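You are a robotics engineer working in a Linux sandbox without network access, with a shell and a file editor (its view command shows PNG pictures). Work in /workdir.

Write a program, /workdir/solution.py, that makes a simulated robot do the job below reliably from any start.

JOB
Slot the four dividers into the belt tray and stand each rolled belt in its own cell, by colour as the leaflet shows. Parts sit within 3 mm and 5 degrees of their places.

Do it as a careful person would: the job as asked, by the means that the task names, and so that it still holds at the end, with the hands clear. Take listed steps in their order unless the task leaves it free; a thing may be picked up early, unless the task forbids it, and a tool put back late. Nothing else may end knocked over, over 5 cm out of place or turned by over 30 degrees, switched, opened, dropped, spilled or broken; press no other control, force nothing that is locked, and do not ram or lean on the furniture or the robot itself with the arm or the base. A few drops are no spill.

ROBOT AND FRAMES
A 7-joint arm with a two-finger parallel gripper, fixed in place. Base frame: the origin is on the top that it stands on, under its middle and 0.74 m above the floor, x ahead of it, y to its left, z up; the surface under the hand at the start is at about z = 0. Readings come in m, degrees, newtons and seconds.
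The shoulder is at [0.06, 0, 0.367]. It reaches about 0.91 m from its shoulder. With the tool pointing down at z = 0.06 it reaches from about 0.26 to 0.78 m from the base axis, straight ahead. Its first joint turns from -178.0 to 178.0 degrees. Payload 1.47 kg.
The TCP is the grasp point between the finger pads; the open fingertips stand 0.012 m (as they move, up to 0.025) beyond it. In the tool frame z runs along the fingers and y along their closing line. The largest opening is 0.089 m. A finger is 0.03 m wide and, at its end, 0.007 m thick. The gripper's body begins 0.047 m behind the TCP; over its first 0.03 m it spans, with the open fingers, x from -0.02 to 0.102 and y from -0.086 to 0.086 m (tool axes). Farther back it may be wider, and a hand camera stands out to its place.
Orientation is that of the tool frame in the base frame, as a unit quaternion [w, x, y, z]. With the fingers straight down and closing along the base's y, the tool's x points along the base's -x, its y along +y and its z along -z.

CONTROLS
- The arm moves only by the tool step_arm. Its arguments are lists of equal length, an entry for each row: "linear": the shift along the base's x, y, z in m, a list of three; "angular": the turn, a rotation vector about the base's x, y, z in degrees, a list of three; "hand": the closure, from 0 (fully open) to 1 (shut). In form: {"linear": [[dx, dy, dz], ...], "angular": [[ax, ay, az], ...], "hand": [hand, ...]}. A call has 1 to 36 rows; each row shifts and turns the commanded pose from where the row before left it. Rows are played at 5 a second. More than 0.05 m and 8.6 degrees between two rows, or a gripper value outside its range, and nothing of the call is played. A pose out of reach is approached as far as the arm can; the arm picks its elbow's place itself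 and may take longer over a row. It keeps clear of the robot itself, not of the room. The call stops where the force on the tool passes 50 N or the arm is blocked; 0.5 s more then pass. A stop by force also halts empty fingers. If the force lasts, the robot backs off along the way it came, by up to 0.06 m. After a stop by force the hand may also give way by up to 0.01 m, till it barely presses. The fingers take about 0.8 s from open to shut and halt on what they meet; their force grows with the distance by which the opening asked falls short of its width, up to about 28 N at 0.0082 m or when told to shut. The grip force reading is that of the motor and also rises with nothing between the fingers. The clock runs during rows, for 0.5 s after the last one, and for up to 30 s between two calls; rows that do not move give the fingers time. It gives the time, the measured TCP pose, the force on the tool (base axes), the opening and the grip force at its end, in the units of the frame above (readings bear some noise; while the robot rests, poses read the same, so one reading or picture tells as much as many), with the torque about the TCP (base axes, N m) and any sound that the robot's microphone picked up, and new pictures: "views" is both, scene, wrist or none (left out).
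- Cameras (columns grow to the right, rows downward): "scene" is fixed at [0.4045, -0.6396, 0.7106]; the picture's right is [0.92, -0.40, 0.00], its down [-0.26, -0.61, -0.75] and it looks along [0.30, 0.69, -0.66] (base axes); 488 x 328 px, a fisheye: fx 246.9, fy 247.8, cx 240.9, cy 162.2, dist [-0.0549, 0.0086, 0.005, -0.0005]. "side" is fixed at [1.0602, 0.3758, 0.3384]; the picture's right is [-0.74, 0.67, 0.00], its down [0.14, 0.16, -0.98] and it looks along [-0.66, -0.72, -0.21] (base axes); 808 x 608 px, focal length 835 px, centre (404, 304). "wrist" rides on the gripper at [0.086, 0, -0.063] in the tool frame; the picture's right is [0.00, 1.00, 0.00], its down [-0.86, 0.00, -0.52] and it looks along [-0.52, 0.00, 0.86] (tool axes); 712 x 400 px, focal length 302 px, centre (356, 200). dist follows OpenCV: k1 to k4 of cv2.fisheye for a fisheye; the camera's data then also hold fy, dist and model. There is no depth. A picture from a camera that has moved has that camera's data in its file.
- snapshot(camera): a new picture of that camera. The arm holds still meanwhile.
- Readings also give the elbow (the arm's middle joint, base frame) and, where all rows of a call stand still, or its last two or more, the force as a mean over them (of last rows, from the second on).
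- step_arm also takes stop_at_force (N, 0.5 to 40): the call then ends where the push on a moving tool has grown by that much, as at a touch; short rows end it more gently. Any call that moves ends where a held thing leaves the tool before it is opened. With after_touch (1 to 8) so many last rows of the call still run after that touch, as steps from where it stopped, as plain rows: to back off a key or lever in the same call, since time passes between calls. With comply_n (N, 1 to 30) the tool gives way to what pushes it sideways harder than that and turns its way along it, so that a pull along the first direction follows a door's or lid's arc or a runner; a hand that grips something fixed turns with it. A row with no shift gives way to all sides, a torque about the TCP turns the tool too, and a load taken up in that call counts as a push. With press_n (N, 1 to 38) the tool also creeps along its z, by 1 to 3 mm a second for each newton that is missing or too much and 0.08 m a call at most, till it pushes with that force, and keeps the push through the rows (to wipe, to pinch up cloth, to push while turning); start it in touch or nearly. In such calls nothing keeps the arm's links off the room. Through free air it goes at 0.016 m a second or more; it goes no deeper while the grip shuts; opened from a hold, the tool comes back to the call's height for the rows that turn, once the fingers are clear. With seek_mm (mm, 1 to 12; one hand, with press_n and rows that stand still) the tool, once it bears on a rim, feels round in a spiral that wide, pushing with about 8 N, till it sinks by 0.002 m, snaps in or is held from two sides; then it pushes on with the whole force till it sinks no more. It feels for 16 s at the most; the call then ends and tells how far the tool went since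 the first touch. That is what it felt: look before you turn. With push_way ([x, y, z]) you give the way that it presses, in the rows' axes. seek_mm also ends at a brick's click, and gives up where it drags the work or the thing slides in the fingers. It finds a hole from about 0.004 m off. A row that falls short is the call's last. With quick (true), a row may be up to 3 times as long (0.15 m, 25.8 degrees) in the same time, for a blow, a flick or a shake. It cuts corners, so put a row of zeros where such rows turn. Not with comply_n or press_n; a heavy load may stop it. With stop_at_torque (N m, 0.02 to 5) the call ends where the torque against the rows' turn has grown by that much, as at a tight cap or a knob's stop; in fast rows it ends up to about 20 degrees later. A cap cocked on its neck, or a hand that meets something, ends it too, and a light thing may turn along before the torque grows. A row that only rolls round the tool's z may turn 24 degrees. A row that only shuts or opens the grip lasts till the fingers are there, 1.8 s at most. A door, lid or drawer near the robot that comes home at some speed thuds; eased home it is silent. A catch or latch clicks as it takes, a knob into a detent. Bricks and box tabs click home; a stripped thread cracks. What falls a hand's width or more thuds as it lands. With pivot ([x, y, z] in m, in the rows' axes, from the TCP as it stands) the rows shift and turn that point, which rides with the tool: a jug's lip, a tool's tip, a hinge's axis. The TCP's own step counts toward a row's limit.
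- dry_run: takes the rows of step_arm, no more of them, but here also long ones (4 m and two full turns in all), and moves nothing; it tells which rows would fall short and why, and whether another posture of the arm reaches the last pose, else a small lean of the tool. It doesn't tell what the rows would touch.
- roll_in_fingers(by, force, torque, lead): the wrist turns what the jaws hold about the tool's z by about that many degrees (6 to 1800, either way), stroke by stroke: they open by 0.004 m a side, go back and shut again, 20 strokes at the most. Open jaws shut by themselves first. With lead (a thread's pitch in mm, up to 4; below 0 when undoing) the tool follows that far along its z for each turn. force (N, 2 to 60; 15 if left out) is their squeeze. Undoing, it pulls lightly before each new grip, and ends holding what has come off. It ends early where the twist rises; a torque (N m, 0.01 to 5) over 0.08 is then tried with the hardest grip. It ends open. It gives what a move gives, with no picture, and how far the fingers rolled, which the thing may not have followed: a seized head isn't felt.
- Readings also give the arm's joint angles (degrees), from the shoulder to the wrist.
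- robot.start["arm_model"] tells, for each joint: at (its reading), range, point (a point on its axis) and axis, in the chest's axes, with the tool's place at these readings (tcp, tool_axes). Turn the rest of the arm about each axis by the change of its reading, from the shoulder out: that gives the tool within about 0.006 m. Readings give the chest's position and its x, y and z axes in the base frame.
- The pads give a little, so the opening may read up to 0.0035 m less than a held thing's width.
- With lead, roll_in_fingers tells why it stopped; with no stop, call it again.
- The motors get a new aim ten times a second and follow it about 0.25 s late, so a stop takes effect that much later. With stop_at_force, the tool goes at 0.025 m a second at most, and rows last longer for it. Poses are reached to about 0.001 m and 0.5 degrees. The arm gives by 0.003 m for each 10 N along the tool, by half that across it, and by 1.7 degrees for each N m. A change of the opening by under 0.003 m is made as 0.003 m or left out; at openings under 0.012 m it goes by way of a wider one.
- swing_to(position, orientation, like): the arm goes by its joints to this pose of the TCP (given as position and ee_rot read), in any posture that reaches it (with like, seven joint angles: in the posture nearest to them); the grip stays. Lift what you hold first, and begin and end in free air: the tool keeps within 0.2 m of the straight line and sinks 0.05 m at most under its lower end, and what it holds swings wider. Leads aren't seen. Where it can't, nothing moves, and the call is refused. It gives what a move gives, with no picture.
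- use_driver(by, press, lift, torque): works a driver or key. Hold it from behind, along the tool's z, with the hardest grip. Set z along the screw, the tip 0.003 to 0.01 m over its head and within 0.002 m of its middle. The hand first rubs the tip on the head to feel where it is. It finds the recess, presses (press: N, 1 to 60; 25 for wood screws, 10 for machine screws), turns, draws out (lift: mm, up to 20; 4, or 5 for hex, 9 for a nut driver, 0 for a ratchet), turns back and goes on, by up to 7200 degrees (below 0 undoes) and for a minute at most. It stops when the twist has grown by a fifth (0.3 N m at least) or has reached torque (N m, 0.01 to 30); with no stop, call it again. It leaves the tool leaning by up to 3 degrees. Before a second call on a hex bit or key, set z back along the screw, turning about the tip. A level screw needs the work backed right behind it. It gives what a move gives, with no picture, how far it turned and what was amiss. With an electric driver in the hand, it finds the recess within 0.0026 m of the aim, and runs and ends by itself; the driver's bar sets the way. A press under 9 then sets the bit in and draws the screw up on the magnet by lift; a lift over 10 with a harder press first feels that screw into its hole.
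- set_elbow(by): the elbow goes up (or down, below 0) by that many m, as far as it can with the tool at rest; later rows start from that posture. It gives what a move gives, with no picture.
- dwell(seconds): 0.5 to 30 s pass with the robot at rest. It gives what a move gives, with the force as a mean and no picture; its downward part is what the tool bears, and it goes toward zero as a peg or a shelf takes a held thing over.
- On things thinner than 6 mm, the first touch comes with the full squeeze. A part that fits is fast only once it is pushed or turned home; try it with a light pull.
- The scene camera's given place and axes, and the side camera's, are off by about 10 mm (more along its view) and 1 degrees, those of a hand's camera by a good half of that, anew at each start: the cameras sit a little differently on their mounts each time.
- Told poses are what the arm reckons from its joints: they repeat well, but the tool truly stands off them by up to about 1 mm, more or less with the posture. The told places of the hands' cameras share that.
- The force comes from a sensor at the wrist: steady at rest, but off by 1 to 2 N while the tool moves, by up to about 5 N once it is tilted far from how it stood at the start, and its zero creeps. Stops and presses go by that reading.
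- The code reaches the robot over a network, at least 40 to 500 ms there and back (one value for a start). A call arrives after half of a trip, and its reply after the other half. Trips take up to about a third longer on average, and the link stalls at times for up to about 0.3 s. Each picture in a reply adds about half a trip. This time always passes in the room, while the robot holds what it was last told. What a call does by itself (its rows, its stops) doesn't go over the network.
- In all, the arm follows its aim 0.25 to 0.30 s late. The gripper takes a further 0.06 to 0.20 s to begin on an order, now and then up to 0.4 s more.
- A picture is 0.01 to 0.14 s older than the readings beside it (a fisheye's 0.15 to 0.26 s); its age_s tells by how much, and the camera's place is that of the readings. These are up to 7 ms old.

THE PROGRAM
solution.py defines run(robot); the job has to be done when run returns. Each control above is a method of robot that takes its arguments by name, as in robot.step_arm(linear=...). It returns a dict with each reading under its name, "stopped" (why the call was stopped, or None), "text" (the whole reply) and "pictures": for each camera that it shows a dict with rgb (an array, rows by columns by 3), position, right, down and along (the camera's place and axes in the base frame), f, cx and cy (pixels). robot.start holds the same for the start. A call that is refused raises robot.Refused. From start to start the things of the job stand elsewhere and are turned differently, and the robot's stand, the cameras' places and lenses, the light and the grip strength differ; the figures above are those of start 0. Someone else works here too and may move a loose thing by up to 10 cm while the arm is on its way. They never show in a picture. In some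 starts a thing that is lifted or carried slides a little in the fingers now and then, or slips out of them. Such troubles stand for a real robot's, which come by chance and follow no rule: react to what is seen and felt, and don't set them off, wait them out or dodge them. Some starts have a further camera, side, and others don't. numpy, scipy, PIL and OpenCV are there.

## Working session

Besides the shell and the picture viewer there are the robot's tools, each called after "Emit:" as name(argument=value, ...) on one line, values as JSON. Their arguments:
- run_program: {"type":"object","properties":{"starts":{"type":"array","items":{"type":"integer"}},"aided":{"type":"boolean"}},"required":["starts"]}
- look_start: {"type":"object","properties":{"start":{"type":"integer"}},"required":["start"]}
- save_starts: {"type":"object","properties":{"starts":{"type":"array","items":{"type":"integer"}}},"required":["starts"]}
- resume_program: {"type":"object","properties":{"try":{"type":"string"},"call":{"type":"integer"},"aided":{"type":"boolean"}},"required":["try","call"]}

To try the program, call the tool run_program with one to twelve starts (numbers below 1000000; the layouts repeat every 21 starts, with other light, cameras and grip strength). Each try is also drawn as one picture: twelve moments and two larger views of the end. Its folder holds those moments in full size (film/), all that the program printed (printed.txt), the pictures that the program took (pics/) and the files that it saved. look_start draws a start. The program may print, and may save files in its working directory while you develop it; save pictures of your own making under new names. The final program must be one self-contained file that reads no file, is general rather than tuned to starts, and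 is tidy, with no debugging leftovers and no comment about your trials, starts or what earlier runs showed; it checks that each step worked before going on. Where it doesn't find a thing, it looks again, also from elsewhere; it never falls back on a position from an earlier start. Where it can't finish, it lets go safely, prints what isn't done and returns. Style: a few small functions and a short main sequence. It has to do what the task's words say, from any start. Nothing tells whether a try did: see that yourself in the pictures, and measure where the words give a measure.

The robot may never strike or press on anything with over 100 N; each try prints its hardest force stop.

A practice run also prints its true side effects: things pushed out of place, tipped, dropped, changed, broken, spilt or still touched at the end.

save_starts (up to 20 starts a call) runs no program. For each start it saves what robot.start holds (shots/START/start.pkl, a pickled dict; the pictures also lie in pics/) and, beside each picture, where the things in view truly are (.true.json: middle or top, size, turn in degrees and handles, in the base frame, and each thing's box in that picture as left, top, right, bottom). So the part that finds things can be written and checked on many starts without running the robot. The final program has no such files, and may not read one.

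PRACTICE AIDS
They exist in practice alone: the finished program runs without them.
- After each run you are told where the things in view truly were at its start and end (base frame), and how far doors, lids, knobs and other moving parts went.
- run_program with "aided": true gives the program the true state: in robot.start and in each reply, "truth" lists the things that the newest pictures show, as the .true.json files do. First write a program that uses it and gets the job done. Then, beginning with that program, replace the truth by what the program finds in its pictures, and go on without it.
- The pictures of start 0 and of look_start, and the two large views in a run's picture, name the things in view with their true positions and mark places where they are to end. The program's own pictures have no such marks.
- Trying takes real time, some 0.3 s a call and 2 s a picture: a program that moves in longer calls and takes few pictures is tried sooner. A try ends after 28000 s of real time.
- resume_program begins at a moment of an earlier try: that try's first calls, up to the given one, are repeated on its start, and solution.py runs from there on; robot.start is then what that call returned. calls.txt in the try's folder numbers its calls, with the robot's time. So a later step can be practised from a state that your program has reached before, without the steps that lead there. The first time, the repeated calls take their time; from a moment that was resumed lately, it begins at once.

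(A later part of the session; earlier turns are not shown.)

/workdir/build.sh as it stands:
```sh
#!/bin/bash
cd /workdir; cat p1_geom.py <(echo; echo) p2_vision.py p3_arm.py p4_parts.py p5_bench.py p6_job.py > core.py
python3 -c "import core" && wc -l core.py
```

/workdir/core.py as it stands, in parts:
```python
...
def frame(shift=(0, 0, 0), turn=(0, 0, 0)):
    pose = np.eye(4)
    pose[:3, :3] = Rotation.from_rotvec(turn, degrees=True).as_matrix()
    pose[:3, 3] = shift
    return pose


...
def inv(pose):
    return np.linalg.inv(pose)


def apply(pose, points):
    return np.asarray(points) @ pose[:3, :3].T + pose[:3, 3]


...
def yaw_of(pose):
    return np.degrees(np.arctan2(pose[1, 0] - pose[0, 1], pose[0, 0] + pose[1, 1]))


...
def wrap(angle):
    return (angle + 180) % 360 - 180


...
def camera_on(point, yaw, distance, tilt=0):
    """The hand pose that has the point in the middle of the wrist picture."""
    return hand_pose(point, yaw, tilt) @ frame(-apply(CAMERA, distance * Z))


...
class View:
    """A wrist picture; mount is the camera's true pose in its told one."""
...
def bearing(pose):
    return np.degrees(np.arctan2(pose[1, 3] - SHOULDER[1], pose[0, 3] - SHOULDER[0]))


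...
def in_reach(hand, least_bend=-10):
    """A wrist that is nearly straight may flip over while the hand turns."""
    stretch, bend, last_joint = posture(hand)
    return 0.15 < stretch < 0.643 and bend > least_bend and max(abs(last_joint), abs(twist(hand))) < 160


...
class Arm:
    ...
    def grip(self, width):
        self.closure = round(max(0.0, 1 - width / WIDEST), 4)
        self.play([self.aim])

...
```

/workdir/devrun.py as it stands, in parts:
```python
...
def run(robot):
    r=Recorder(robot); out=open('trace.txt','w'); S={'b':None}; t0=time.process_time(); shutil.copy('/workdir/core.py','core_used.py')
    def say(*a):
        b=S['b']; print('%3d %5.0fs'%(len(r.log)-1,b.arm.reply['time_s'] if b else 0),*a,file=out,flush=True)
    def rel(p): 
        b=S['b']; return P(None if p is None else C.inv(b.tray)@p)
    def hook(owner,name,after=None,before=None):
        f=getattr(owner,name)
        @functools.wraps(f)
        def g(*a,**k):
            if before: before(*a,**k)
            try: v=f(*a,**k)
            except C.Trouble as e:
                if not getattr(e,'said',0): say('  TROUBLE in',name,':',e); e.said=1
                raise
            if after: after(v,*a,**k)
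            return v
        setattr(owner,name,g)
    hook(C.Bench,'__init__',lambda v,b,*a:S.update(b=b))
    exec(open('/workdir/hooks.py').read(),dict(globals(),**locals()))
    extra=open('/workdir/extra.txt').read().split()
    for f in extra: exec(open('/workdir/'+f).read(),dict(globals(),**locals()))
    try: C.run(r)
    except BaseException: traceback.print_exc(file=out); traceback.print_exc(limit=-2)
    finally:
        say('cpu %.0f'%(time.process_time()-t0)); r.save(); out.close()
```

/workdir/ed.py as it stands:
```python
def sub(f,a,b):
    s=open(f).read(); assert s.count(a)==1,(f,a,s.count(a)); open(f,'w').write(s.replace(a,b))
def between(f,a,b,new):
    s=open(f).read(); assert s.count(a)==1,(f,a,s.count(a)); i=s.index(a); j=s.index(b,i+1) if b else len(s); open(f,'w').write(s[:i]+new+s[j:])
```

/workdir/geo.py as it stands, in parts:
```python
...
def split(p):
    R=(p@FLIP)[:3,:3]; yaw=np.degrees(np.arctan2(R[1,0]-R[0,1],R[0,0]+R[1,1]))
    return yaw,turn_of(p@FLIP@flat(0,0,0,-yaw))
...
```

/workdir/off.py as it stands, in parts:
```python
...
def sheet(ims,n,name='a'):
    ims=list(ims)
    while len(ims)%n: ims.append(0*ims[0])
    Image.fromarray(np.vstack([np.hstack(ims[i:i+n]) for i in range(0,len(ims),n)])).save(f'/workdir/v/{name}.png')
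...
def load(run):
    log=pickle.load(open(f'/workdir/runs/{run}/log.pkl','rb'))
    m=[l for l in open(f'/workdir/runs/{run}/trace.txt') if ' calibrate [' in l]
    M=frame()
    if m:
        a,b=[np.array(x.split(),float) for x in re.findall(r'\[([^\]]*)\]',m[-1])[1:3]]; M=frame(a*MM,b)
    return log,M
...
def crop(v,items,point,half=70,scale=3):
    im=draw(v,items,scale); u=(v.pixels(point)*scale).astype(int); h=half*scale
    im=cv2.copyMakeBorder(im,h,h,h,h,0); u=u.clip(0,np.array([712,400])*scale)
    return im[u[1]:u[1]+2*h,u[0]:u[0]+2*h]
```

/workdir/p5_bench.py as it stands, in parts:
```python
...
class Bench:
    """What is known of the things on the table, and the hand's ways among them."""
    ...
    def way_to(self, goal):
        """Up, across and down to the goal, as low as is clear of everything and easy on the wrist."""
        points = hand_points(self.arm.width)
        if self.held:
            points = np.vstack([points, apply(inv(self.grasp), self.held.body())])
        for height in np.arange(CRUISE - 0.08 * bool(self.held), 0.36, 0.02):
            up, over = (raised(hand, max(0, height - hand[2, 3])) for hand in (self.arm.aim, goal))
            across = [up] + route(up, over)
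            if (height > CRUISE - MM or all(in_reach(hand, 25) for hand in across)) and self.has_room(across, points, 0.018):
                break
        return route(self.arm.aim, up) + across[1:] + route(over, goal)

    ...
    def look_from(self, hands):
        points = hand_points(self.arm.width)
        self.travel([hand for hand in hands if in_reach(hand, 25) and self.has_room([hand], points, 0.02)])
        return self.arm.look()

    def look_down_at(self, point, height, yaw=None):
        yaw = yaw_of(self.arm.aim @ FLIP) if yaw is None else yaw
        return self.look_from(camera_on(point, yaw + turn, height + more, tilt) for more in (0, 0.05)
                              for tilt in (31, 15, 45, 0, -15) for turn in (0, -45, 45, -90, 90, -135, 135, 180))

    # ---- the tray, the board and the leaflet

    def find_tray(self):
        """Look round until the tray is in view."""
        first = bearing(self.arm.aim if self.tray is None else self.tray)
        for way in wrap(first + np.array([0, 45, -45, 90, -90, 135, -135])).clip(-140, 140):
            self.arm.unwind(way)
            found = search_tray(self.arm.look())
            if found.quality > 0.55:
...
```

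Emit:
run_program(starts=[100,101,102,103,104,110,111,112,113,114], aided=true)

```text
start 100: the program ran to its end; ended at 780 s after 308 calls; force stops 0; side effects: none; picture: runs/014_start100/film.png
truly, at the start (base frame, m): long divider middle [0.395, 0.42, 0.025], turned -90.0 degrees; short divider middle [0.345, 0.61, 0.025], turned 0.0 degrees; short divider middle [0.345, 0.66, 0.025], turned 0.0 degrees; short divider middle [0.345, 0.71, 0.025], turned 0.0 degrees; purple belt roll middle [0.288, 0.215, 0.029], turned -150.0 degrees; brown belt roll middle [0.151, 0.713, 0.029], turned 69.0 degrees; red belt roll middle [0.378, 0.22, 0.029], turned -156.0 degrees; yellow belt roll middle [0.198, 0.181, 0.029], turned -173.0 degrees; blue belt roll middle [0.203, 0.619, 0.029], turned -138.0 degrees; green belt roll middle [0.255, 0.103, 0.029], turned -10.0 degrees; white belt roll middle [0.378, 0.135, 0.029], turned -168.0 degrees; leaflet middle [0.537, 0.371, 0.133], turned -91.0 degrees
truly, at the end (base frame, m): long divider middle [0.311, 0.397, 0.046], turned -89.0 degrees; short divider middle [0.345, 0.613, 0.025], turned 0.0 degrees; short divider middle [0.328, 0.586, 0.021], turned 8.0 degrees; short divider middle [0.269, 0.593, 0.024], turned 7.0 degrees; purple belt roll middle [0.288, 0.215, 0.029], turned -150.0 degrees; brown belt roll middle [0.151, 0.714, 0.029], turned 69.0 degrees; red belt roll middle [0.378, 0.22, 0.029], turned -156.0 degrees; yellow belt roll middle [0.198, 0.181, 0.029], turned -173.0 degrees; blue belt roll middle [0.203, 0.62, 0.029], turned -138.0 degrees; green belt roll middle [0.255, 0.103, 0.029], turned -10.0 degrees; white belt roll middle [0.378, 0.135, 0.029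], turned -168.0 degrees; belt tray middle [0.255, 0.42, 0.028], turned -90.0 degrees; belt board middle [0.29, 0.42, 0.01], turned -90.0 degrees
Going on, as the fingers missed the right short divider.
Going on, as the right short divider isn't to be seen.
Going on, as the right short divider isn't to be seen.
Going on, as the right short divider isn't to be seen.
Going on, as the right short divider isn't to be seen.
Going on, as the right short divider isn't to be seen.
Going on, as the right short divider isn't to be seen.
Stopped, as the right short divider isn't to be seen. Not done: right short divider, purple belt, brown belt, red belt, yellow belt, white belt, green belt, blue belt.

start 101: the program ran to its end; ended at 237 s after 151 calls; force stops 0; side effects: none; picture: runs/014_start101/film.png
truly, at the start (base frame, m): long divider middle [0.395, 0.37, 0.025], turned -90.0 degrees; short divider middle [0.345, 0.56, 0.025], turned 0.0 degrees; short divider middle [0.345, 0.61, 0.025], turned 0.0 degrees; short divider middle [0.345, 0.66, 0.025], turned 0.0 degrees; purple belt roll middle [0.289, 0.182, 0.029], turned -2.0 degrees; brown belt roll middle [0.168, 0.676, 0.029], turned -71.0 degrees; red belt roll middle [0.381, 0.15, 0.029], turned 175.0 degrees; yellow belt roll middle [0.198, 0.131, 0.029], turned -173.0 degrees; blue belt roll middle [0.21, 0.56, 0.029], turned 77.0 degrees; green belt roll middle [0.277, 0.111, 0.029], turned -14.0 degrees; white belt roll middle [0.388, 0.056, 0.029], turned 21.0 degrees; belt tray middle [0.255, 0.37, 0.028], turned -90.0 degrees; belt board middle [0.29, 0.37, 0.01], turned -90.0 degrees
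truly, at the end (base frame, m): long divider middle [0.296, 0.342, 0.036], turned -89.0 degrees; short divider middle [0.267, 0.433, 0.036], turned -4.0 degrees; short divider middle [0.273, 0.468, 0.036], turned 0.0 degrees; short divider middle [0.306, 0.586, 0.014], turned 0.0 degrees; purple belt roll middle [0.289, 0.182, 0.029], turned -2.0 degrees; brown belt roll middle [0.168, 0.676, 0.029], turned -71.0 degrees; red belt roll middle [0.381, 0.15, 0.029], turned 175.0 degrees; yellow belt roll middle [0.198, 0.131, 0.029], turned -173.0 degrees; blue belt roll middle [0.21, 0.56, 0.029], turned 77.0 degrees; green belt roll middle [0.277, 0.111, 0.029], turned -14.0 degrees; white belt roll middle [0.388, 0.056, 0.029], turned 21.0 degrees; belt tray middle [0.255, 0.37, 0.028], turned -90.0 degrees; belt board middle [0.29, 0.37, 0.01], turned -90.0 degrees; leaflet middle [0.543, 0.384, 0.133], turned -88.0 degrees

start 102: the program ran to its end; ended at 252 s after 138 calls; force stops 0; side effects: none; picture: runs/014_start102/film.png
truly, at the start (base frame, m): long divider middle [0.42, -0.395, 0.025], turned 180.0 degrees; short divider middle [0.61, -0.345, 0.025], turned -90.0 degrees; short divider middle [0.66, -0.345, 0.025], turned -90.0 degrees; short divider middle [0.71, -0.345, 0.025], turned -90.0 degrees; purple belt roll middle [0.215, -0.288, 0.029], turned 120.0 degrees; brown belt roll middle [0.721, -0.135, 0.026], turned 6.0 degrees; red belt roll middle [0.22, -0.378, 0.029], turned 114.0 degrees; yellow belt roll middle [0.181, -0.198, 0.029], turned 97.0 degrees; blue belt roll middle [0.628, -0.186, 0.029], turned -102.0 degrees; green belt roll middle [0.123, -0.322, 0.029], turned 177.0 degrees; white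 belt roll middle [0.122, -0.414, 0.029], turned 52.0 degrees; leaflet middle [0.42, -0.535, 0.133], turned 180.0 degrees; belt tray middle [0.42, -0.255, 0.028], turned 180.0 degrees; belt board middle [0.42, -0.29, 0.01], turned 180.0 degrees
truly, at the end (base frame, m): long divider middle [0.419, -0.395, 0.025], turned -180.0 degrees; short divider middle [0.608, -0.344, 0.025], turned -90.0 degrees; short divider middle [0.622, -0.341, 0.023], turned -90.0 degrees; short divider middle [0.582, -0.276, 0.014], turned -88.0 degrees; purple belt roll middle [0.215, -0.288, 0.029], turned 120.0 degrees; brown belt roll middle [0.721, -0.135, 0.026], turned 6.0 degrees; red belt roll middle [0.22, -0.378, 0.029], turned 114.0 degrees; yellow belt roll middle [0.181, -0.198, 0.029], turned 97.0 degrees; blue belt roll middle [0.628, -0.186, 0.029], turned -102.0 degrees; green belt roll middle [0.123, -0.322, 0.029], turned 177.0 degrees; white belt roll middle [0.122, -0.414, 0.029], turned 52.0 degrees; belt tray middle [0.42, -0.255, 0.028], turned 180.0 degrees; belt board middle [0.42, -0.29, 0.01], turned 180.0 degrees; leaflet middle [0.42, -0.535, 0.133], turned 180.0 degrees

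start 103: the program ran to its end; ended at 245 s after 158 calls; force stops 0; side effects: none; picture: runs/014_start103/film.png
truly, at the start (base frame, m): long divider middle [0.395, 0.37, 0.025], turned -90.0 degrees; short divider middle [0.345, 0.56, 0.025], turned 0.0 degrees; short divider middle [0.345, 0.61, 0.025], turned 0.0 degrees; short divider middle [0.345, 0.66, 0.025], turned 0.0 degrees; purple belt roll middle [0.288, 0.165, 0.029], turned -150.0 degrees; brown belt roll middle [0.165, 0.667, 0.029], turned -56.0 degrees; red belt roll middle [0.378, 0.17, 0.029], turned -156.0 degrees; yellow belt roll middle [0.198, 0.131, 0.029], turned -173.0 degrees; blue belt roll middle [0.203, 0.569, 0.029], turned -138.0 degrees; green belt roll middle [0.273, 0.067, 0.029], turned 131.0 degrees; white belt roll middle [0.378, 0.085, 0.029], turned -167.0 degrees; belt tray middle [0.255, 0.37, 0.028], turned -90.0 degrees; belt board middle [0.29, 0.37, 0.01], turned -90.0 degrees; leaflet middle [0.543, 0.356, 0.133], turned -92.0 degrees
truly, at the end (base frame, m): long divider middle [0.395, 0.37, 0.025], turned -90.0 degrees; short divider middle [0.344, 0.595, 0.021], turned 0.0 degrees; short divider middle [0.346, 0.612, 0.025], turned 0.0 degrees; short divider middle [0.225, 0.363, 0.038], turned -7.0 degrees; purple belt roll middle [0.288, 0.165, 0.029], turned -150.0 degrees; brown belt roll middle [0.165, 0.667, 0.029], turned -56.0 degrees; red belt roll middle [0.378, 0.17, 0.029], turned -156.0 degrees; yellow belt roll middle [0.198, 0.131, 0.029], turned -173.0 degrees; blue belt roll middle [0.203, 0.569, 0.029], turned -138.0 degrees; green belt roll middle [0.273, 0.067, 0.029], turned 131.0 degrees; white belt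 roll middle [0.378, 0.085, 0.029], turned -167.0 degrees; belt tray middle [0.255, 0.37, 0.028], turned -90.0 degrees; belt board middle [0.29, 0.37, 0.01], turned -90.0 degrees; leaflet middle [0.543, 0.356, 0.133], turned -92.0 degrees

start 104: the program ran to its end; ended at 253 s after 165 calls; force stops 0; side effects: none; picture: runs/014_start104/film.png
truly, at the start (base frame, m): long divider middle [0.395, 0.42, 0.025], turned -90.0 degrees; short divider middle [0.345, 0.61, 0.025], turned 0.0 degrees; short divider middle [0.345, 0.66, 0.025], turned 0.0 degrees; short divider middle [0.345, 0.71, 0.025], turned 0.0 degrees; purple belt roll middle [0.288, 0.215, 0.029], turned -150.0 degrees; brown belt roll middle [0.175, 0.7, 0.029], turned 172.0 degrees; red belt roll middle [0.378, 0.22, 0.029], turned -156.0 degrees; yellow belt roll middle [0.213, 0.232, 0.029], turned 83.0 degrees; blue belt roll middle [0.163, 0.623, 0.029], turned 157.0 degrees; green belt roll middle [0.288, 0.129, 0.029], turned -130.0 degrees; white belt roll middle [0.38, 0.105, 0.029], turned -169.0 degrees; belt tray middle [0.255, 0.42, 0.028], turned -90.0 degrees; belt board middle [0.29, 0.42, 0.01], turned -90.0 degrees; leaflet middle [0.535, 0.42, 0.133], turned -90.0 degrees
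truly, at the end (base frame, m): long divider middle [0.283, 0.389, 0.047], turned -88.0 degrees; short divider middle [0.345, 0.608, 0.025], turned 0.0 degrees; short divider middle [0.348, 0.662, 0.025], turned 0.0 degrees; short divider middle [0.249, 0.538, 0.042], turned 5.0 degrees; purple belt roll middle [0.288, 0.215, 0.029], turned -150.0 degrees; brown belt roll middle [0.175, 0.7, 0.029], turned 172.0 degrees; red belt roll middle [0.378, 0.22, 0.029], turned -156.0 degrees; yellow belt roll middle [0.213, 0.232, 0.029], turned 83.0 degrees; blue belt roll middle [0.163, 0.623, 0.029], turned 157.0 degrees; green belt roll middle [0.288, 0.129, 0.029], turned -130.0 degrees; white belt roll middle [0.38, 0.105, 0.029], turned -169.0 degrees; leaflet middle [0.535, 0.42, 0.133], turned -90.0 degrees; belt board middle [0.29, 0.42, 0.01], turned -90.0 degrees; belt tray middle [0.255, 0.42, 0.028], turned -90.0 degrees

start 110: the program ran to its end; ended at 525 s after 346 calls; force stops 0; side effects: none; picture: runs/014_start110/film.png
truly, at the start (base frame, m): long divider middle [0.395, 0.42, 0.025], turned -90.0 degrees; short divider middle [0.345, 0.61, 0.025], turned 0.0 degrees; short divider middle [0.345, 0.66, 0.025], turned 0.0 degrees; short divider middle [0.345, 0.71, 0.025], turned 0.0 degrees; purple belt roll middle [0.282, 0.2, 0.029], turned 32.0 degrees; brown belt roll middle [0.196, 0.713, 0.029], turned -22.0 degrees; red belt roll middle [0.396, 0.211, 0.029], turned 92.0 degrees; yellow belt roll middle [0.198, 0.181, 0.029], turned -173.0 degrees; blue belt roll middle [0.154, 0.628, 0.029], turned 98.0 degrees; green belt roll middle [0.275, 0.114, 0.029], turned 52.0 degrees; white belt roll middle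 [0.368, 0.11, 0.029], turned -104.0 degrees; leaflet middle [0.539, 0.414, 0.133], turned -89.0 degrees; belt board middle [0.29, 0.42, 0.01], turned -90.0 degrees; belt tray middle [0.255, 0.42, 0.028], turned -90.0 degrees
truly, at the end (base frame, m): long divider middle [0.255, 0.42, 0.031], turned -90.0 degrees; short divider middle [0.255, 0.488, 0.031], turned 0.0 degrees; short divider middle [0.255, 0.42, 0.031], turned 0.0 degrees; short divider middle [0.255, 0.35, 0.031], turned 0.0 degrees; purple belt roll middle [0.289, 0.522, 0.035], turned -151.0 degrees; brown belt roll middle [0.224, 0.518, 0.039], turned 89.0 degrees; red belt roll middle [0.398, 0.202, 0.029], turned 100.0 degrees; yellow belt roll middle [0.288, 0.317, 0.035], turned -151.0 degrees; blue belt roll middle [0.136, 0.608, 0.026], turned 104.0 degrees; green belt roll middle [0.294, 0.158, 0.032], turned -85.0 degrees; white belt roll middle [0.238, 0.225, 0.029], turned -157.0 degrees; belt tray middle [0.255, 0.42, 0.028], turned -90.0 degrees; belt board middle [0.29, 0.42, 0.01], turned -90.0 degrees; leaflet middle [0.539, 0.414, 0.133], turned -89.0 degrees

start 111: the program ran to its end; ended at 606 s after 342 calls; force stops 0; side effects: none; picture: runs/014_start111/film.png
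truly, at the start (base frame, m): long divider middle [0.395, 0.37, 0.025], turned -90.0 degrees; short divider middle [0.345, 0.56, 0.025], turned 0.0 degrees; short divider middle [0.345, 0.61, 0.025], turned 0.0 degrees; short divider middle [0.345, 0.66, 0.025], turned 0.0 degrees; purple belt roll middle [0.288, 0.165, 0.029], turned -150.0 degrees; brown belt roll middle [0.208, 0.654, 0.029], turned -125.0 degrees; red belt roll middle [0.379, 0.151, 0.029], turned 11.0 degrees; yellow belt roll middle [0.198, 0.131, 0.029], turned -173.0 degrees; blue belt roll middle [0.203, 0.569, 0.029], turned -138.0 degrees; green belt roll middle [0.288, 0.079, 0.029], turned -130.0 degrees; white belt roll middle [0.378, 0.059, 0.029], turned 89.0 degrees; belt tray middle [0.255, 0.37, 0.028], turned -90.0 degrees; belt board middle [0.29, 0.37, 0.01], turned -90.0 degrees
truly, at the end (base frame, m): long divider middle [0.255, 0.37, 0.031], turned -90.0 degrees; short divider middle [0.255, 0.37, 0.031], turned 0.0 degrees; short divider middle [0.255, 0.301, 0.031], turned 0.0 degrees; short divider middle [0.255, 0.439, 0.031], turned 0.0 degrees; purple belt roll middle [0.303, 0.168, 0.029], turned -142.0 degrees; brown belt roll middle [0.256, 0.503, 0.063], turned -140.0 degrees; red belt roll middle [0.367, 0.154, 0.029], turned 14.0 degrees; yellow belt roll middle [0.249, 0.166, 0.029], turned -156.0 degrees; blue belt roll middle [0.211, 0.569, 0.029], turned -135.0 degrees; green belt roll middle [0.251, 0.299, 0.063], turned -153.0 degrees; white belt roll middle [0.333, 0.089, 0.032], turned 96.0 degrees; belt tray middle [0.255, 0.37, 0.028], turned -90.0 degrees; belt board middle [0.29, 0.37, 0.01], turned -90.0 degrees; leaflet middle [0.535, 0.37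, 0.133], turned -90.0 degrees

start 112: the program ran to its end; ended at 550 s after 371 calls; force stops 0; side effects: none; picture: runs/014_start112/film.png
truly, at the start (base frame, m): long divider middle [0.395, 0.32, 0.025], turned -90.0 degrees; short divider middle [0.345, 0.51, 0.025], turned 0.0 degrees; short divider middle [0.345, 0.56, 0.025], turned 0.0 degrees; short divider middle [0.345, 0.61, 0.025], turned 0.0 degrees; purple belt roll middle [0.288, 0.115, 0.029], turned -150.0 degrees; brown belt roll middle [0.184, 0.623, 0.029], turned 148.0 degrees; red belt roll middle [0.378, 0.12, 0.029], turned -156.0 degrees; yellow belt roll middle [0.198, 0.081, 0.029], turned -173.0 degrees; blue belt roll middle [0.169, 0.516, 0.029], turned 31.0 degrees; green belt roll middle [0.277, 0.03, 0.029], turned -76.0 degrees; white belt roll middle [0.378, 0.035, 0.029], turned -168.0 degrees; belt tray middle [0.255, 0.32, 0.028], turned -90.0 degrees; belt board middle [0.29, 0.32, 0.01], turned -90.0 degrees
truly, at the end (base frame, m): long divider middle [0.255, 0.32, 0.031], turned -90.0 degrees; short divider middle [0.255, 0.32, 0.031], turned 0.0 degrees; short divider middle [0.256, 0.389, 0.031], turned 0.0 degrees; short divider middle [0.255, 0.251, 0.031], turned 0.0 degrees; purple belt roll middle [0.283, 0.363, 0.039], turned 180.0 degrees; brown belt roll middle [0.186, 0.618, 0.029], turned 152.0 degrees; red belt roll middle [0.375, 0.131, 0.032], turned -96.0 degrees; yellow belt roll middle [0.288, 0.216, 0.035], turned -151.0 degrees; blue belt roll middle [0.219, 0.424, 0.035], turned -153.0 degrees; green belt roll middle [0.275, 0.032, 0.029], turned -73.0 degrees; white belt roll middle [0.41, 0.042, 0.036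], turned -109.0 degrees; belt tray middle [0.255, 0.32, 0.028], turned -90.0 degrees; belt board middle [0.29, 0.32, 0.01], turned -90.0 degrees; leaflet middle [0.535, 0.32, 0.133], turned -90.0 degrees

start 113: the program ran to its end; ended at 595 s after 364 calls; force stops 0; side effects: none; picture: runs/014_start113/film.png
truly, at the start (base frame, m): long divider middle [0.395, 0.42, 0.025], turned -90.0 degrees; short divider middle [0.345, 0.61, 0.025], turned 0.0 degrees; short divider middle [0.345, 0.66, 0.025], turned 0.0 degrees; short divider middle [0.345, 0.71, 0.025], turned 0.0 degrees; purple belt roll middle [0.288, 0.215, 0.029], turned -150.0 degrees; brown belt roll middle [0.147, 0.68, 0.029], turned -93.0 degrees; red belt roll middle [0.389, 0.208, 0.029], turned -122.0 degrees; yellow belt roll middle [0.198, 0.181, 0.029], turned -173.0 degrees; blue belt roll middle [0.135, 0.607, 0.026], turned 19.0 degrees; green belt roll middle [0.225, 0.101, 0.029], turned -72.0 degrees; white belt roll middle [0.306, 0.135, 0.029], turned -20.0 degrees; leaflet middle [0.535, 0.42, 0.133], turned -90.0 degrees; belt tray middle [0.255, 0.42, 0.028], turned -90.0 degrees; belt board middle [0.29, 0.42, 0.01], turned -90.0 degrees
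truly, at the end (base frame, m): long divider middle [0.256, 0.42, 0.031], turned -90.0 degrees; short divider middle [0.255, 0.352, 0.031], turned 0.0 degrees; short divider middle [0.255, 0.42, 0.031], turned 0.0 degrees; short divider middle [0.255, 0.49, 0.031], turned 0.0 degrees; purple belt roll middle [0.293, 0.228, 0.029], turned -148.0 degrees; brown belt roll middle [0.21, 0.514, 0.042], turned -90.0 degrees; red belt roll middle [0.292, 0.388, 0.035], turned -157.0 degrees; yellow belt roll middle [0.2, 0.179, 0.029], turned -168.0 degrees; blue belt roll middle [0.122, 0.558, 0.024], turned 3.0 degrees; green belt roll middle [0.228, 0.318, 0.035], turned -117.0 degrees; white belt roll middle [0.297, 0.323, 0.042], turned 90.0 degrees; belt tray middle [0.255, 0.42, 0.028], turned -90.0 degrees; belt board middle [0.29, 0.42, 0.01], turned -90.0 degrees; leaflet middle [0.535, 0.42, 0.133], turned -90.0 degrees

start 114: the program ran to its end; ended at 560 s after 344 calls; force stops 0; side effects: none; picture: runs/014_start114/film.png
truly, at the start (base frame, m): long divider middle [0.576, 0.018, 0.025], turned -135.0 degrees; short divider middle [0.675, 0.188, 0.025], turned -45.0 degrees; short divider middle [0.711, 0.223, 0.025], turned -45.0 degrees; short divider middle [0.746, 0.258, 0.025], turned -45.0 degrees; purple belt roll middle [0.357, -0.03, 0.029], turned 29.0 degrees; brown belt roll middle [0.638, 0.371, 0.029], turned 6.0 degrees; red belt roll middle [0.423, -0.112, 0.029], turned 159.0 degrees; yellow belt roll middle [0.268, -0.012, 0.029], turned 142.0 degrees; blue belt roll middle [0.581, 0.295, 0.029], turned 177.0 degrees; green belt roll middle [0.234, -0.09, 0.029], turned -64.0 degrees; white belt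 roll middle [0.363, -0.171, 0.029], turned 148.0 degrees; leaflet middle [0.675, -0.081, 0.133], turned -135.0 degrees; belt board middle [0.502, 0.092, 0.01], turned -135.0 degrees; belt tray middle [0.477, 0.117, 0.028], turned -135.0 degrees
truly, at the end (base frame, m): long divider middle [0.478, 0.117, 0.031], turned -135.0 degrees; short divider middle [0.478, 0.117, 0.031], turned 135.0 degrees; short divider middle [0.527, 0.165, 0.031], turned 135.0 degrees; short divider middle [0.429, 0.068, 0.031], turned -45.0 degrees; purple belt roll middle [0.348, -0.028, 0.029], turned 39.0 degrees; brown belt roll middle [0.581, 0.158, 0.042], turned 43.0 degrees; red belt roll middle [0.458, -0.036, 0.036], turned -133.0 degrees; yellow belt roll middle [0.428, 0.02, 0.035], turned 165.0 degrees; blue belt roll middle [0.577, 0.278, 0.036], turned 135.0 degrees; green belt roll middle [0.234, -0.077, 0.029], turned -53.0 degrees; white belt roll middle [0.428, 0.118, 0.035], turned 164.0 degrees; belt tray middle [0.478, 0.117, 0.028], turned -135.0 degrees; belt board middle [0.502, 0.092, 0.01], turned -135.0 degrees; leaflet middle [0.675, -0.081, 0.133], turned -135.0 degrees
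Going on, as the yellow belt has moved.
```

```bash
cd /workdir && : > extra.txt; grep -h DROPPED runs/014*/trace.txt | cut -c20-150 | sed 's/short divider/s/; s/ belt//' ; cat > t25.py <<'EOF'
from off import *
ims=[]
for run in sorted(glob.glob('runs/014_start*')):
    log,M=load(run[5:]); seen=set()
    for n,k,r in log:
        if r.get('tag') and r['tag'][0] not in seen and (('divider' in r['tag'][0])==(sys.argv[1]=='d')):
            seen.add(r['tag'][0]); v=View(r,M); t=r['tag'][1]
            if sys.argv[1]=='d': ims.append(cv2.resize(v.rgb.astype(np.uint8)[:, 100:612],(384,300)))
            elif t['tilt']>3 or t['centre'][2]>0.03: v.free[:]=1; ims.append(crop(v,[],np.array(t['centre']),90,1))
sheet(ims,4 if sys.argv[1]=='d' else 7,sys.argv[1])
EOF
python3 t25.py d; python3 t25.py r
```

```text
D long divider from [51.1 -0.2 142.3 y-180.0 t14.8] to [24. 55. 46.] yaw 1.0 tilt 6 [0.017, 0.076]
D left s from [-99.6 -56.1 120.4 y89.9 t15.1] to [-167.   13.   25.] yaw 90.0 tilt 180 [0.011, 0.039]
D middle s from [-102.2 29.9 119.9 y90.1 t15.2] to [-172.   13.   25.] yaw 93.0 tilt 157 [0.011, 0.039]
D long divider from [51.2 -0.2 142.7 y-179.8 t15.3] to [27. 25. 47.] yaw -0.0 tilt 7 [0.017, 0.076]
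D left s from [-163.5 31.6 121.3 y90.1 t15.1] to [-211.   52.   19.] yaw 90.0 tilt 67 [0.01, 0.027]
D middle s from [0.2 -27.8 158.9 y90.1 t15.1] to [-99.  19.  37.] yaw 93.0 tilt 91 [0.017, 0.056]
D right s from [-28.1 22.4 180.5 y89.7 t15.1] to [-63.  12.  36.] yaw 86.0 tilt 90 [0.017, 0.054]
D long divider from [18.1 104.9 179.7 y179.9 t15.2] to [  1. 140.  25.] yaw -0.0 tilt 0 [0.011, 0.039]
D left s from [-100.2 -12.3 119.7 y90.2 t24.9] to [-162.   21.   14.] yaw 92.0 tilt 90 [0.011, 0.017]
D middle s from [-189.7 73.1 93.5 y-90.2 t14.9] to [-162.   21.   14.] yaw 92.0 tilt 90 [0.011, 0.017]
D right s from [-136.9 62.8 180.1 y90.0 t15.2] to [-162.   21.   14.] yaw 92.0 tilt 90 [0.011, 0.017]
D long divider from [17.1 104.7 180.1 y-179.9 t15.4] to [ -0. 140.  25.] yaw 0.0 tilt 0 [0.011, 0.039]
D left s from [-154.7 40.2 119.9 y89.9 t14.9] to [-238.   91.   25.] yaw 90.0 tilt 16 [0.011, 0.039]
D middle s from [-158.4 84.4 160.2 y90.2 t15.1] to [-225.   89.   21.] yaw 90.0 tilt 120 [0.011, 0.03]
D right s from [68.4 -27.1 159.3 y90.0 t14.9] to [  7. -30.  38.] yaw 83.0 tilt 88 [0.017, 0.06]
D long divider from [51.3 0.1 142.5 y180.0 t14.7] to [31. 28. 47.] yaw 2.0 tilt 7 [0.017, 0.077]
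D left s from [-68.2 -79.3 106.8 y90.1 t25.1] to [-118.   -6.   42.] yaw 95.0 tilt 52 [0.016, 0.068]
D middle s from [-137.9 49.6 120.5 y90.0 t15.2] to [-118.   -6.   42.] yaw 95.0 tilt 52 [0.016, 0.068]
D right s from [-157.4 90.4 160.3 y90.2 t14.8] to [-188.   90.   25.] yaw 90.0 tilt 17 [0.011, 0.039]
D brown from [-92.1 10.3 139.8 y-140.5 t6.2] to [-99. -32.  39.] yaw 179.0 tilt 90 [0.006, 0.072]
D red from [175.1 117.6 140.3 y-0.3 t0.0] to [218. 141.  29.] yaw -170.0 tilt 0 [0.011, 0.046]
D white from [104.7 3.7 140.2 y-168.7 t0.3] to [195. -17.  29.] yaw -65.0 tilt 180 [0.011, 0.046]
D green from [135.3 -8.2 140.3 y-166.5 t0.4] to [261.  38.  32.] yaw 5.0 tilt 90 [-0.002, 0.067]
D blue from [-184.4 -87.4 120.2 y-174.0 t0.3] to [-189. -119.   26.] yaw -166.0 tilt 27 [-0.003, 0.055]
D purple from [127.6 35.1 159.4 y-86.6 t0.3] to [202.  47.  29.] yaw -53.0 tilt 0 [0.011, 0.046]
D brown from [-34.0 34.3 120.2 y-88.9 t0.3] to [-133.    1.   63.] yaw -50.0 tilt 0 [0.045, 0.08]
D red from [217.8 122.6 104.5 y-105.5 t0.1] to [216. 112.  29.] yaw 104.0 tilt 0 [0.011, 0.046]
D yellow from [158.5 6.5 299.6 y-97.0 t19.7] to [204.  -6.  29.] yaw -66.0 tilt 0 [0.011, 0.046]
D white from [258.3 90.5 140.0 y-167.9 t0.2] to [281.  78.  32.] yaw -174.0 tilt 90 [-0.002, 0.067]
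D green from [1.6 -26.8 159.9 y93.6 t0.3] to [71. -4. 63.] yaw -63.0 tilt 0 [0.045, 0.08]
D blue from [-103.2 -34.7 119.6 y-89.1 t0.5] to [-199.  -43.   29.] yaw -45.0 tilt 0 [0.011, 0.046]
D purple from [-103.5 34.5 110.7 y-88.9 t0.4] to [-43.  28.  39.] yaw -90.0 tilt 90 [0.005, 0.073]
D brown from [-301.4 -70.2 104.9 y-147.9 t0.1] to [-298.  -69.   29.] yaw -118.0 tilt 0 [0.011, 0.046]
D red from [67.4 52.9 139.4 y-89.7 t0.2] to [189. 120.  32.] yaw -6.0 tilt 90 [-0.002, 0.067]
D white from [190.4 65.2 160.4 y-113.0 t0.2] to [278. 155.  36.] yaw -19.0 tilt 90 [0.001, 0.071]
D green from [284.4 23.3 108.0 y-11.9 t9.7] to [288.  20.  29.] yaw 17.0 tilt 0 [0.011, 0.046]
D purple from [128.8 33.9 139.9 y-87.0 t0.4] to [193.  38.  29.] yaw -58.0 tilt 0 [0.011, 0.046]
D brown from [-34.8 34.7 119.6 y-88.9 t0.4] to [-93. -46.  42.] yaw 0.0 tilt 90 [0.007, 0.077]
D red from [34.5 35.1 111.5 y-59.0 t0.4] to [33. 36. 35.] yaw -67.0 tilt 0 [0.017, 0.052]
D yellow from [186.2 -15.9 119.4 y-100.9 t9.8] to [242. -55.  29.] yaw -78.0 tilt 0 [0.011, 0.046]
D white from [94.8 -13.8 139.6 y-144.2 t0.1] to [117.  -9.  63.] yaw -130.0 tilt 0 [0.045, 0.08]
D green from [24.6 -30.6 120.4 y89.8 t8.6] to [103. -27.  35.] yaw -27.0 tilt 0 [0.017, 0.052]
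D blue from [-180.7 -142.8 119.9 y95.6 t19.0] to [-136. -135.   24.] yaw 93.0 tilt 90 [-0.004, 0.052]
D purple from [173.5 17.5 159.9 y146.3 t0.3] to [194.  10.  29.] yaw 174.0 tilt 0 [0.011, 0.046]
D brown from [-73.2 18.8 119.6 y-112.2 t0.1] to [-102.   44.   42.] yaw 178.0 tilt 90 [0.014, 0.071]
D red from [34.7 34.2 140.1 y-89.2 t0.3] to [122.  94.  36.] yaw 2.0 tilt 90 [0.002, 0.07]
D green from [301.4 -22.9 179.1 y59.2 t18.0] to [310. -35.  29.] yaw 82.0 tilt 0 [0.011, 0.046]
D blue from [-103.7 -34.0 111.0 y-89.0 t0.4] to [-184.  -44.   36.] yaw -90.0 tilt 90 [0.001, 0.071]
```

View /workdir/v/d.png

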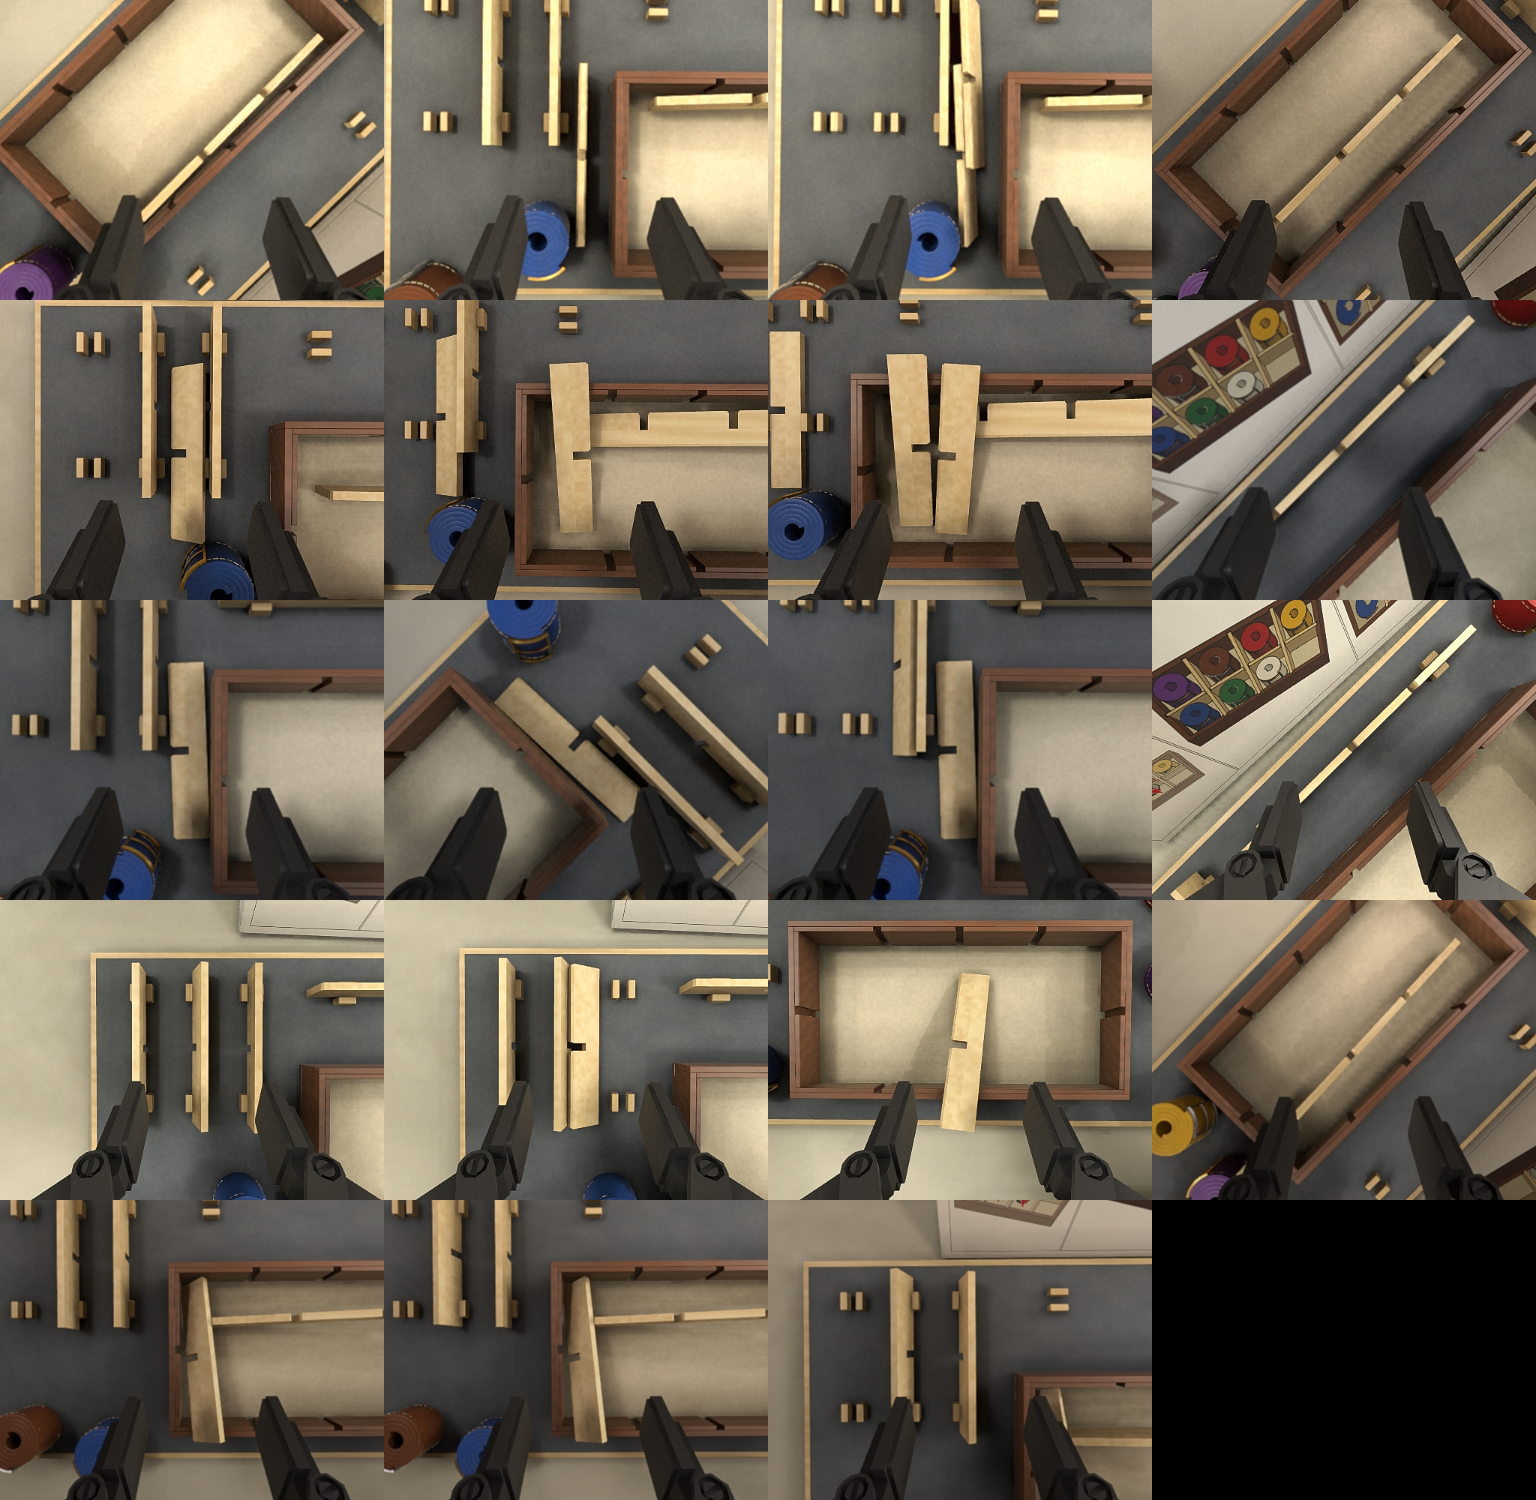

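View /workdir/v/r.png

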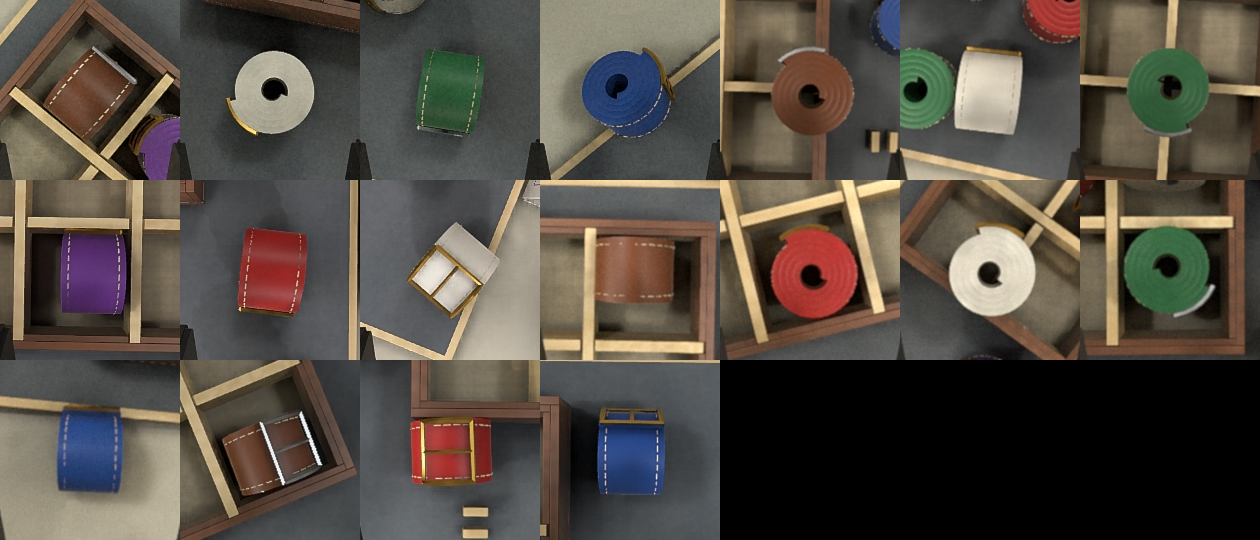

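```bash
cd /workdir
python3 - <<'EOF'
from ed import *
sub('p5_bench.py','all(in_reach(hand, 25) for hand in across)','all(in_reach(hand, 10) for hand in across)')
sub('p5_bench.py','''    # ---- the tray, the board''','''    def look_round(self, point, far):
        """Slanting views of the point from up to three sides."""
        views = []
        for side in bearing(frame(point)) + np.array([-110, 0, 110]):
            with suppress(Trouble):
                views.append(self.look_from(camera_on(point, side + turn, far + more, tilt) for more in (0, 0.05)
                                            for tilt in (0, 12, 55, -15) for turn in (0, -25, 25)))
        return views

    # ---- the tray, the board''')
EOF
cat > exp_drop.py <<'EOF'
# dev hook: let parts fall on their way, photograph them, go on without them
import os
start=int(os.getcwd().split('start')[-1]); rng=np.random.default_rng(start)
kind=C.Divider if start<130 else C.Roll
gone=set(); home0=C.is_home; put0=C.put_home
C.is_home=lambda b,p,*a: p in gone or home0(b,p,*a)
def put(b,p):
    if isinstance(p,kind) and not hasattr(p,'tried') and (rng.random()<0.85 if 'long' not in p.name else start%4==0):
        total=np.linalg.norm((p.pose-b.tray@p.seats[0])[:2,3])+0.06
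        r.drop_at=rng.uniform(0.05,total); say('  will drop after',round(r.drop_at,3),'of',round(total,3))
    p.tried=1; old=None if p.pose is None else p.pose[:3,3].copy()
    known=[(q.name,q.pose) for q in b.parts if q is not p]
    try: put0(b,p)
    except C.Trouble as e:
        if 'slipped' not in str(e): raise
        gone.add(p); tool=b.arm.tool; b.arm.grip(0.061); spot=tool[:3,3]*(1,1,0)+0.02*C.Z
        v=b.look_down_at(spot,0.3); key='long' if 'long' in p.name else 'short' if 'short' in p.name else p.colour
        ts=[t for t in b.arm.reply['truth'] if key in t['name'] and not any(np.linalg.norm(np.array(t['centre'][:2])-q[:2,3])<0.004 for n,q in known if q is not None) and not any(np.linalg.norm(np.array(t['centre'])-c)<0.003 for c in fallen)]
        if not ts: say('  DROPPED',p.name,'not in view'); return
        t=ts[0]; fallen.append(np.array(t['centre'])); first=b.arm.reply
        say('  DROPPED',p.name,'from',rel(tool@C.FLIP),'to',(C.apply(C.inv(b.tray),t['centre'])*1000).round(),'yaw',C.wrap(t['yaw']-C.yaw_of(b.tray)).round(),'tilt',t['tilt'],t.get('foot_top_z'))
        n0=len(r.log); b.look_round(np.array(t['centre'])+rng.normal(size=3)*0.006,0.26 if key=='long' else 0.2)
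        cases.append(dict(name=p.name,truth=t,first=first,views=[x[2] for x in r.log[n0:] if x[2].get('pictures')],known=known,tray=b.tray,board=b.board,white=b.white,mount=b.arm.mount,spot=spot,others=list(fallen[:-1])))
        pickle.dump(cases,open('cases.pkl','wb'))
        if kind is C.Divider and (key=='long' or (abs(C.apply(C.inv(b.tray),t['centre'])[0])<0.15)): raise Stop()
    finally: r.drop_at=None
class Stop(BaseException): pass
cases=[]; fallen=[]
C.put_home=put
C.inspect=lambda b,parts:None
if kind is C.Divider:
    fill0=C.fill; C.fill=lambda b,parts: fill0(b,parts[:4])
EOF
echo exp_drop.py > extra.txt; ./build.sh; sed -i 's/traceback.print_exc(limit=-2)/print("dev stop",sys.exc_info()[0].__name__,sys.exc_info()[1])/' devrun.py
```

```text
1205 core.py
```

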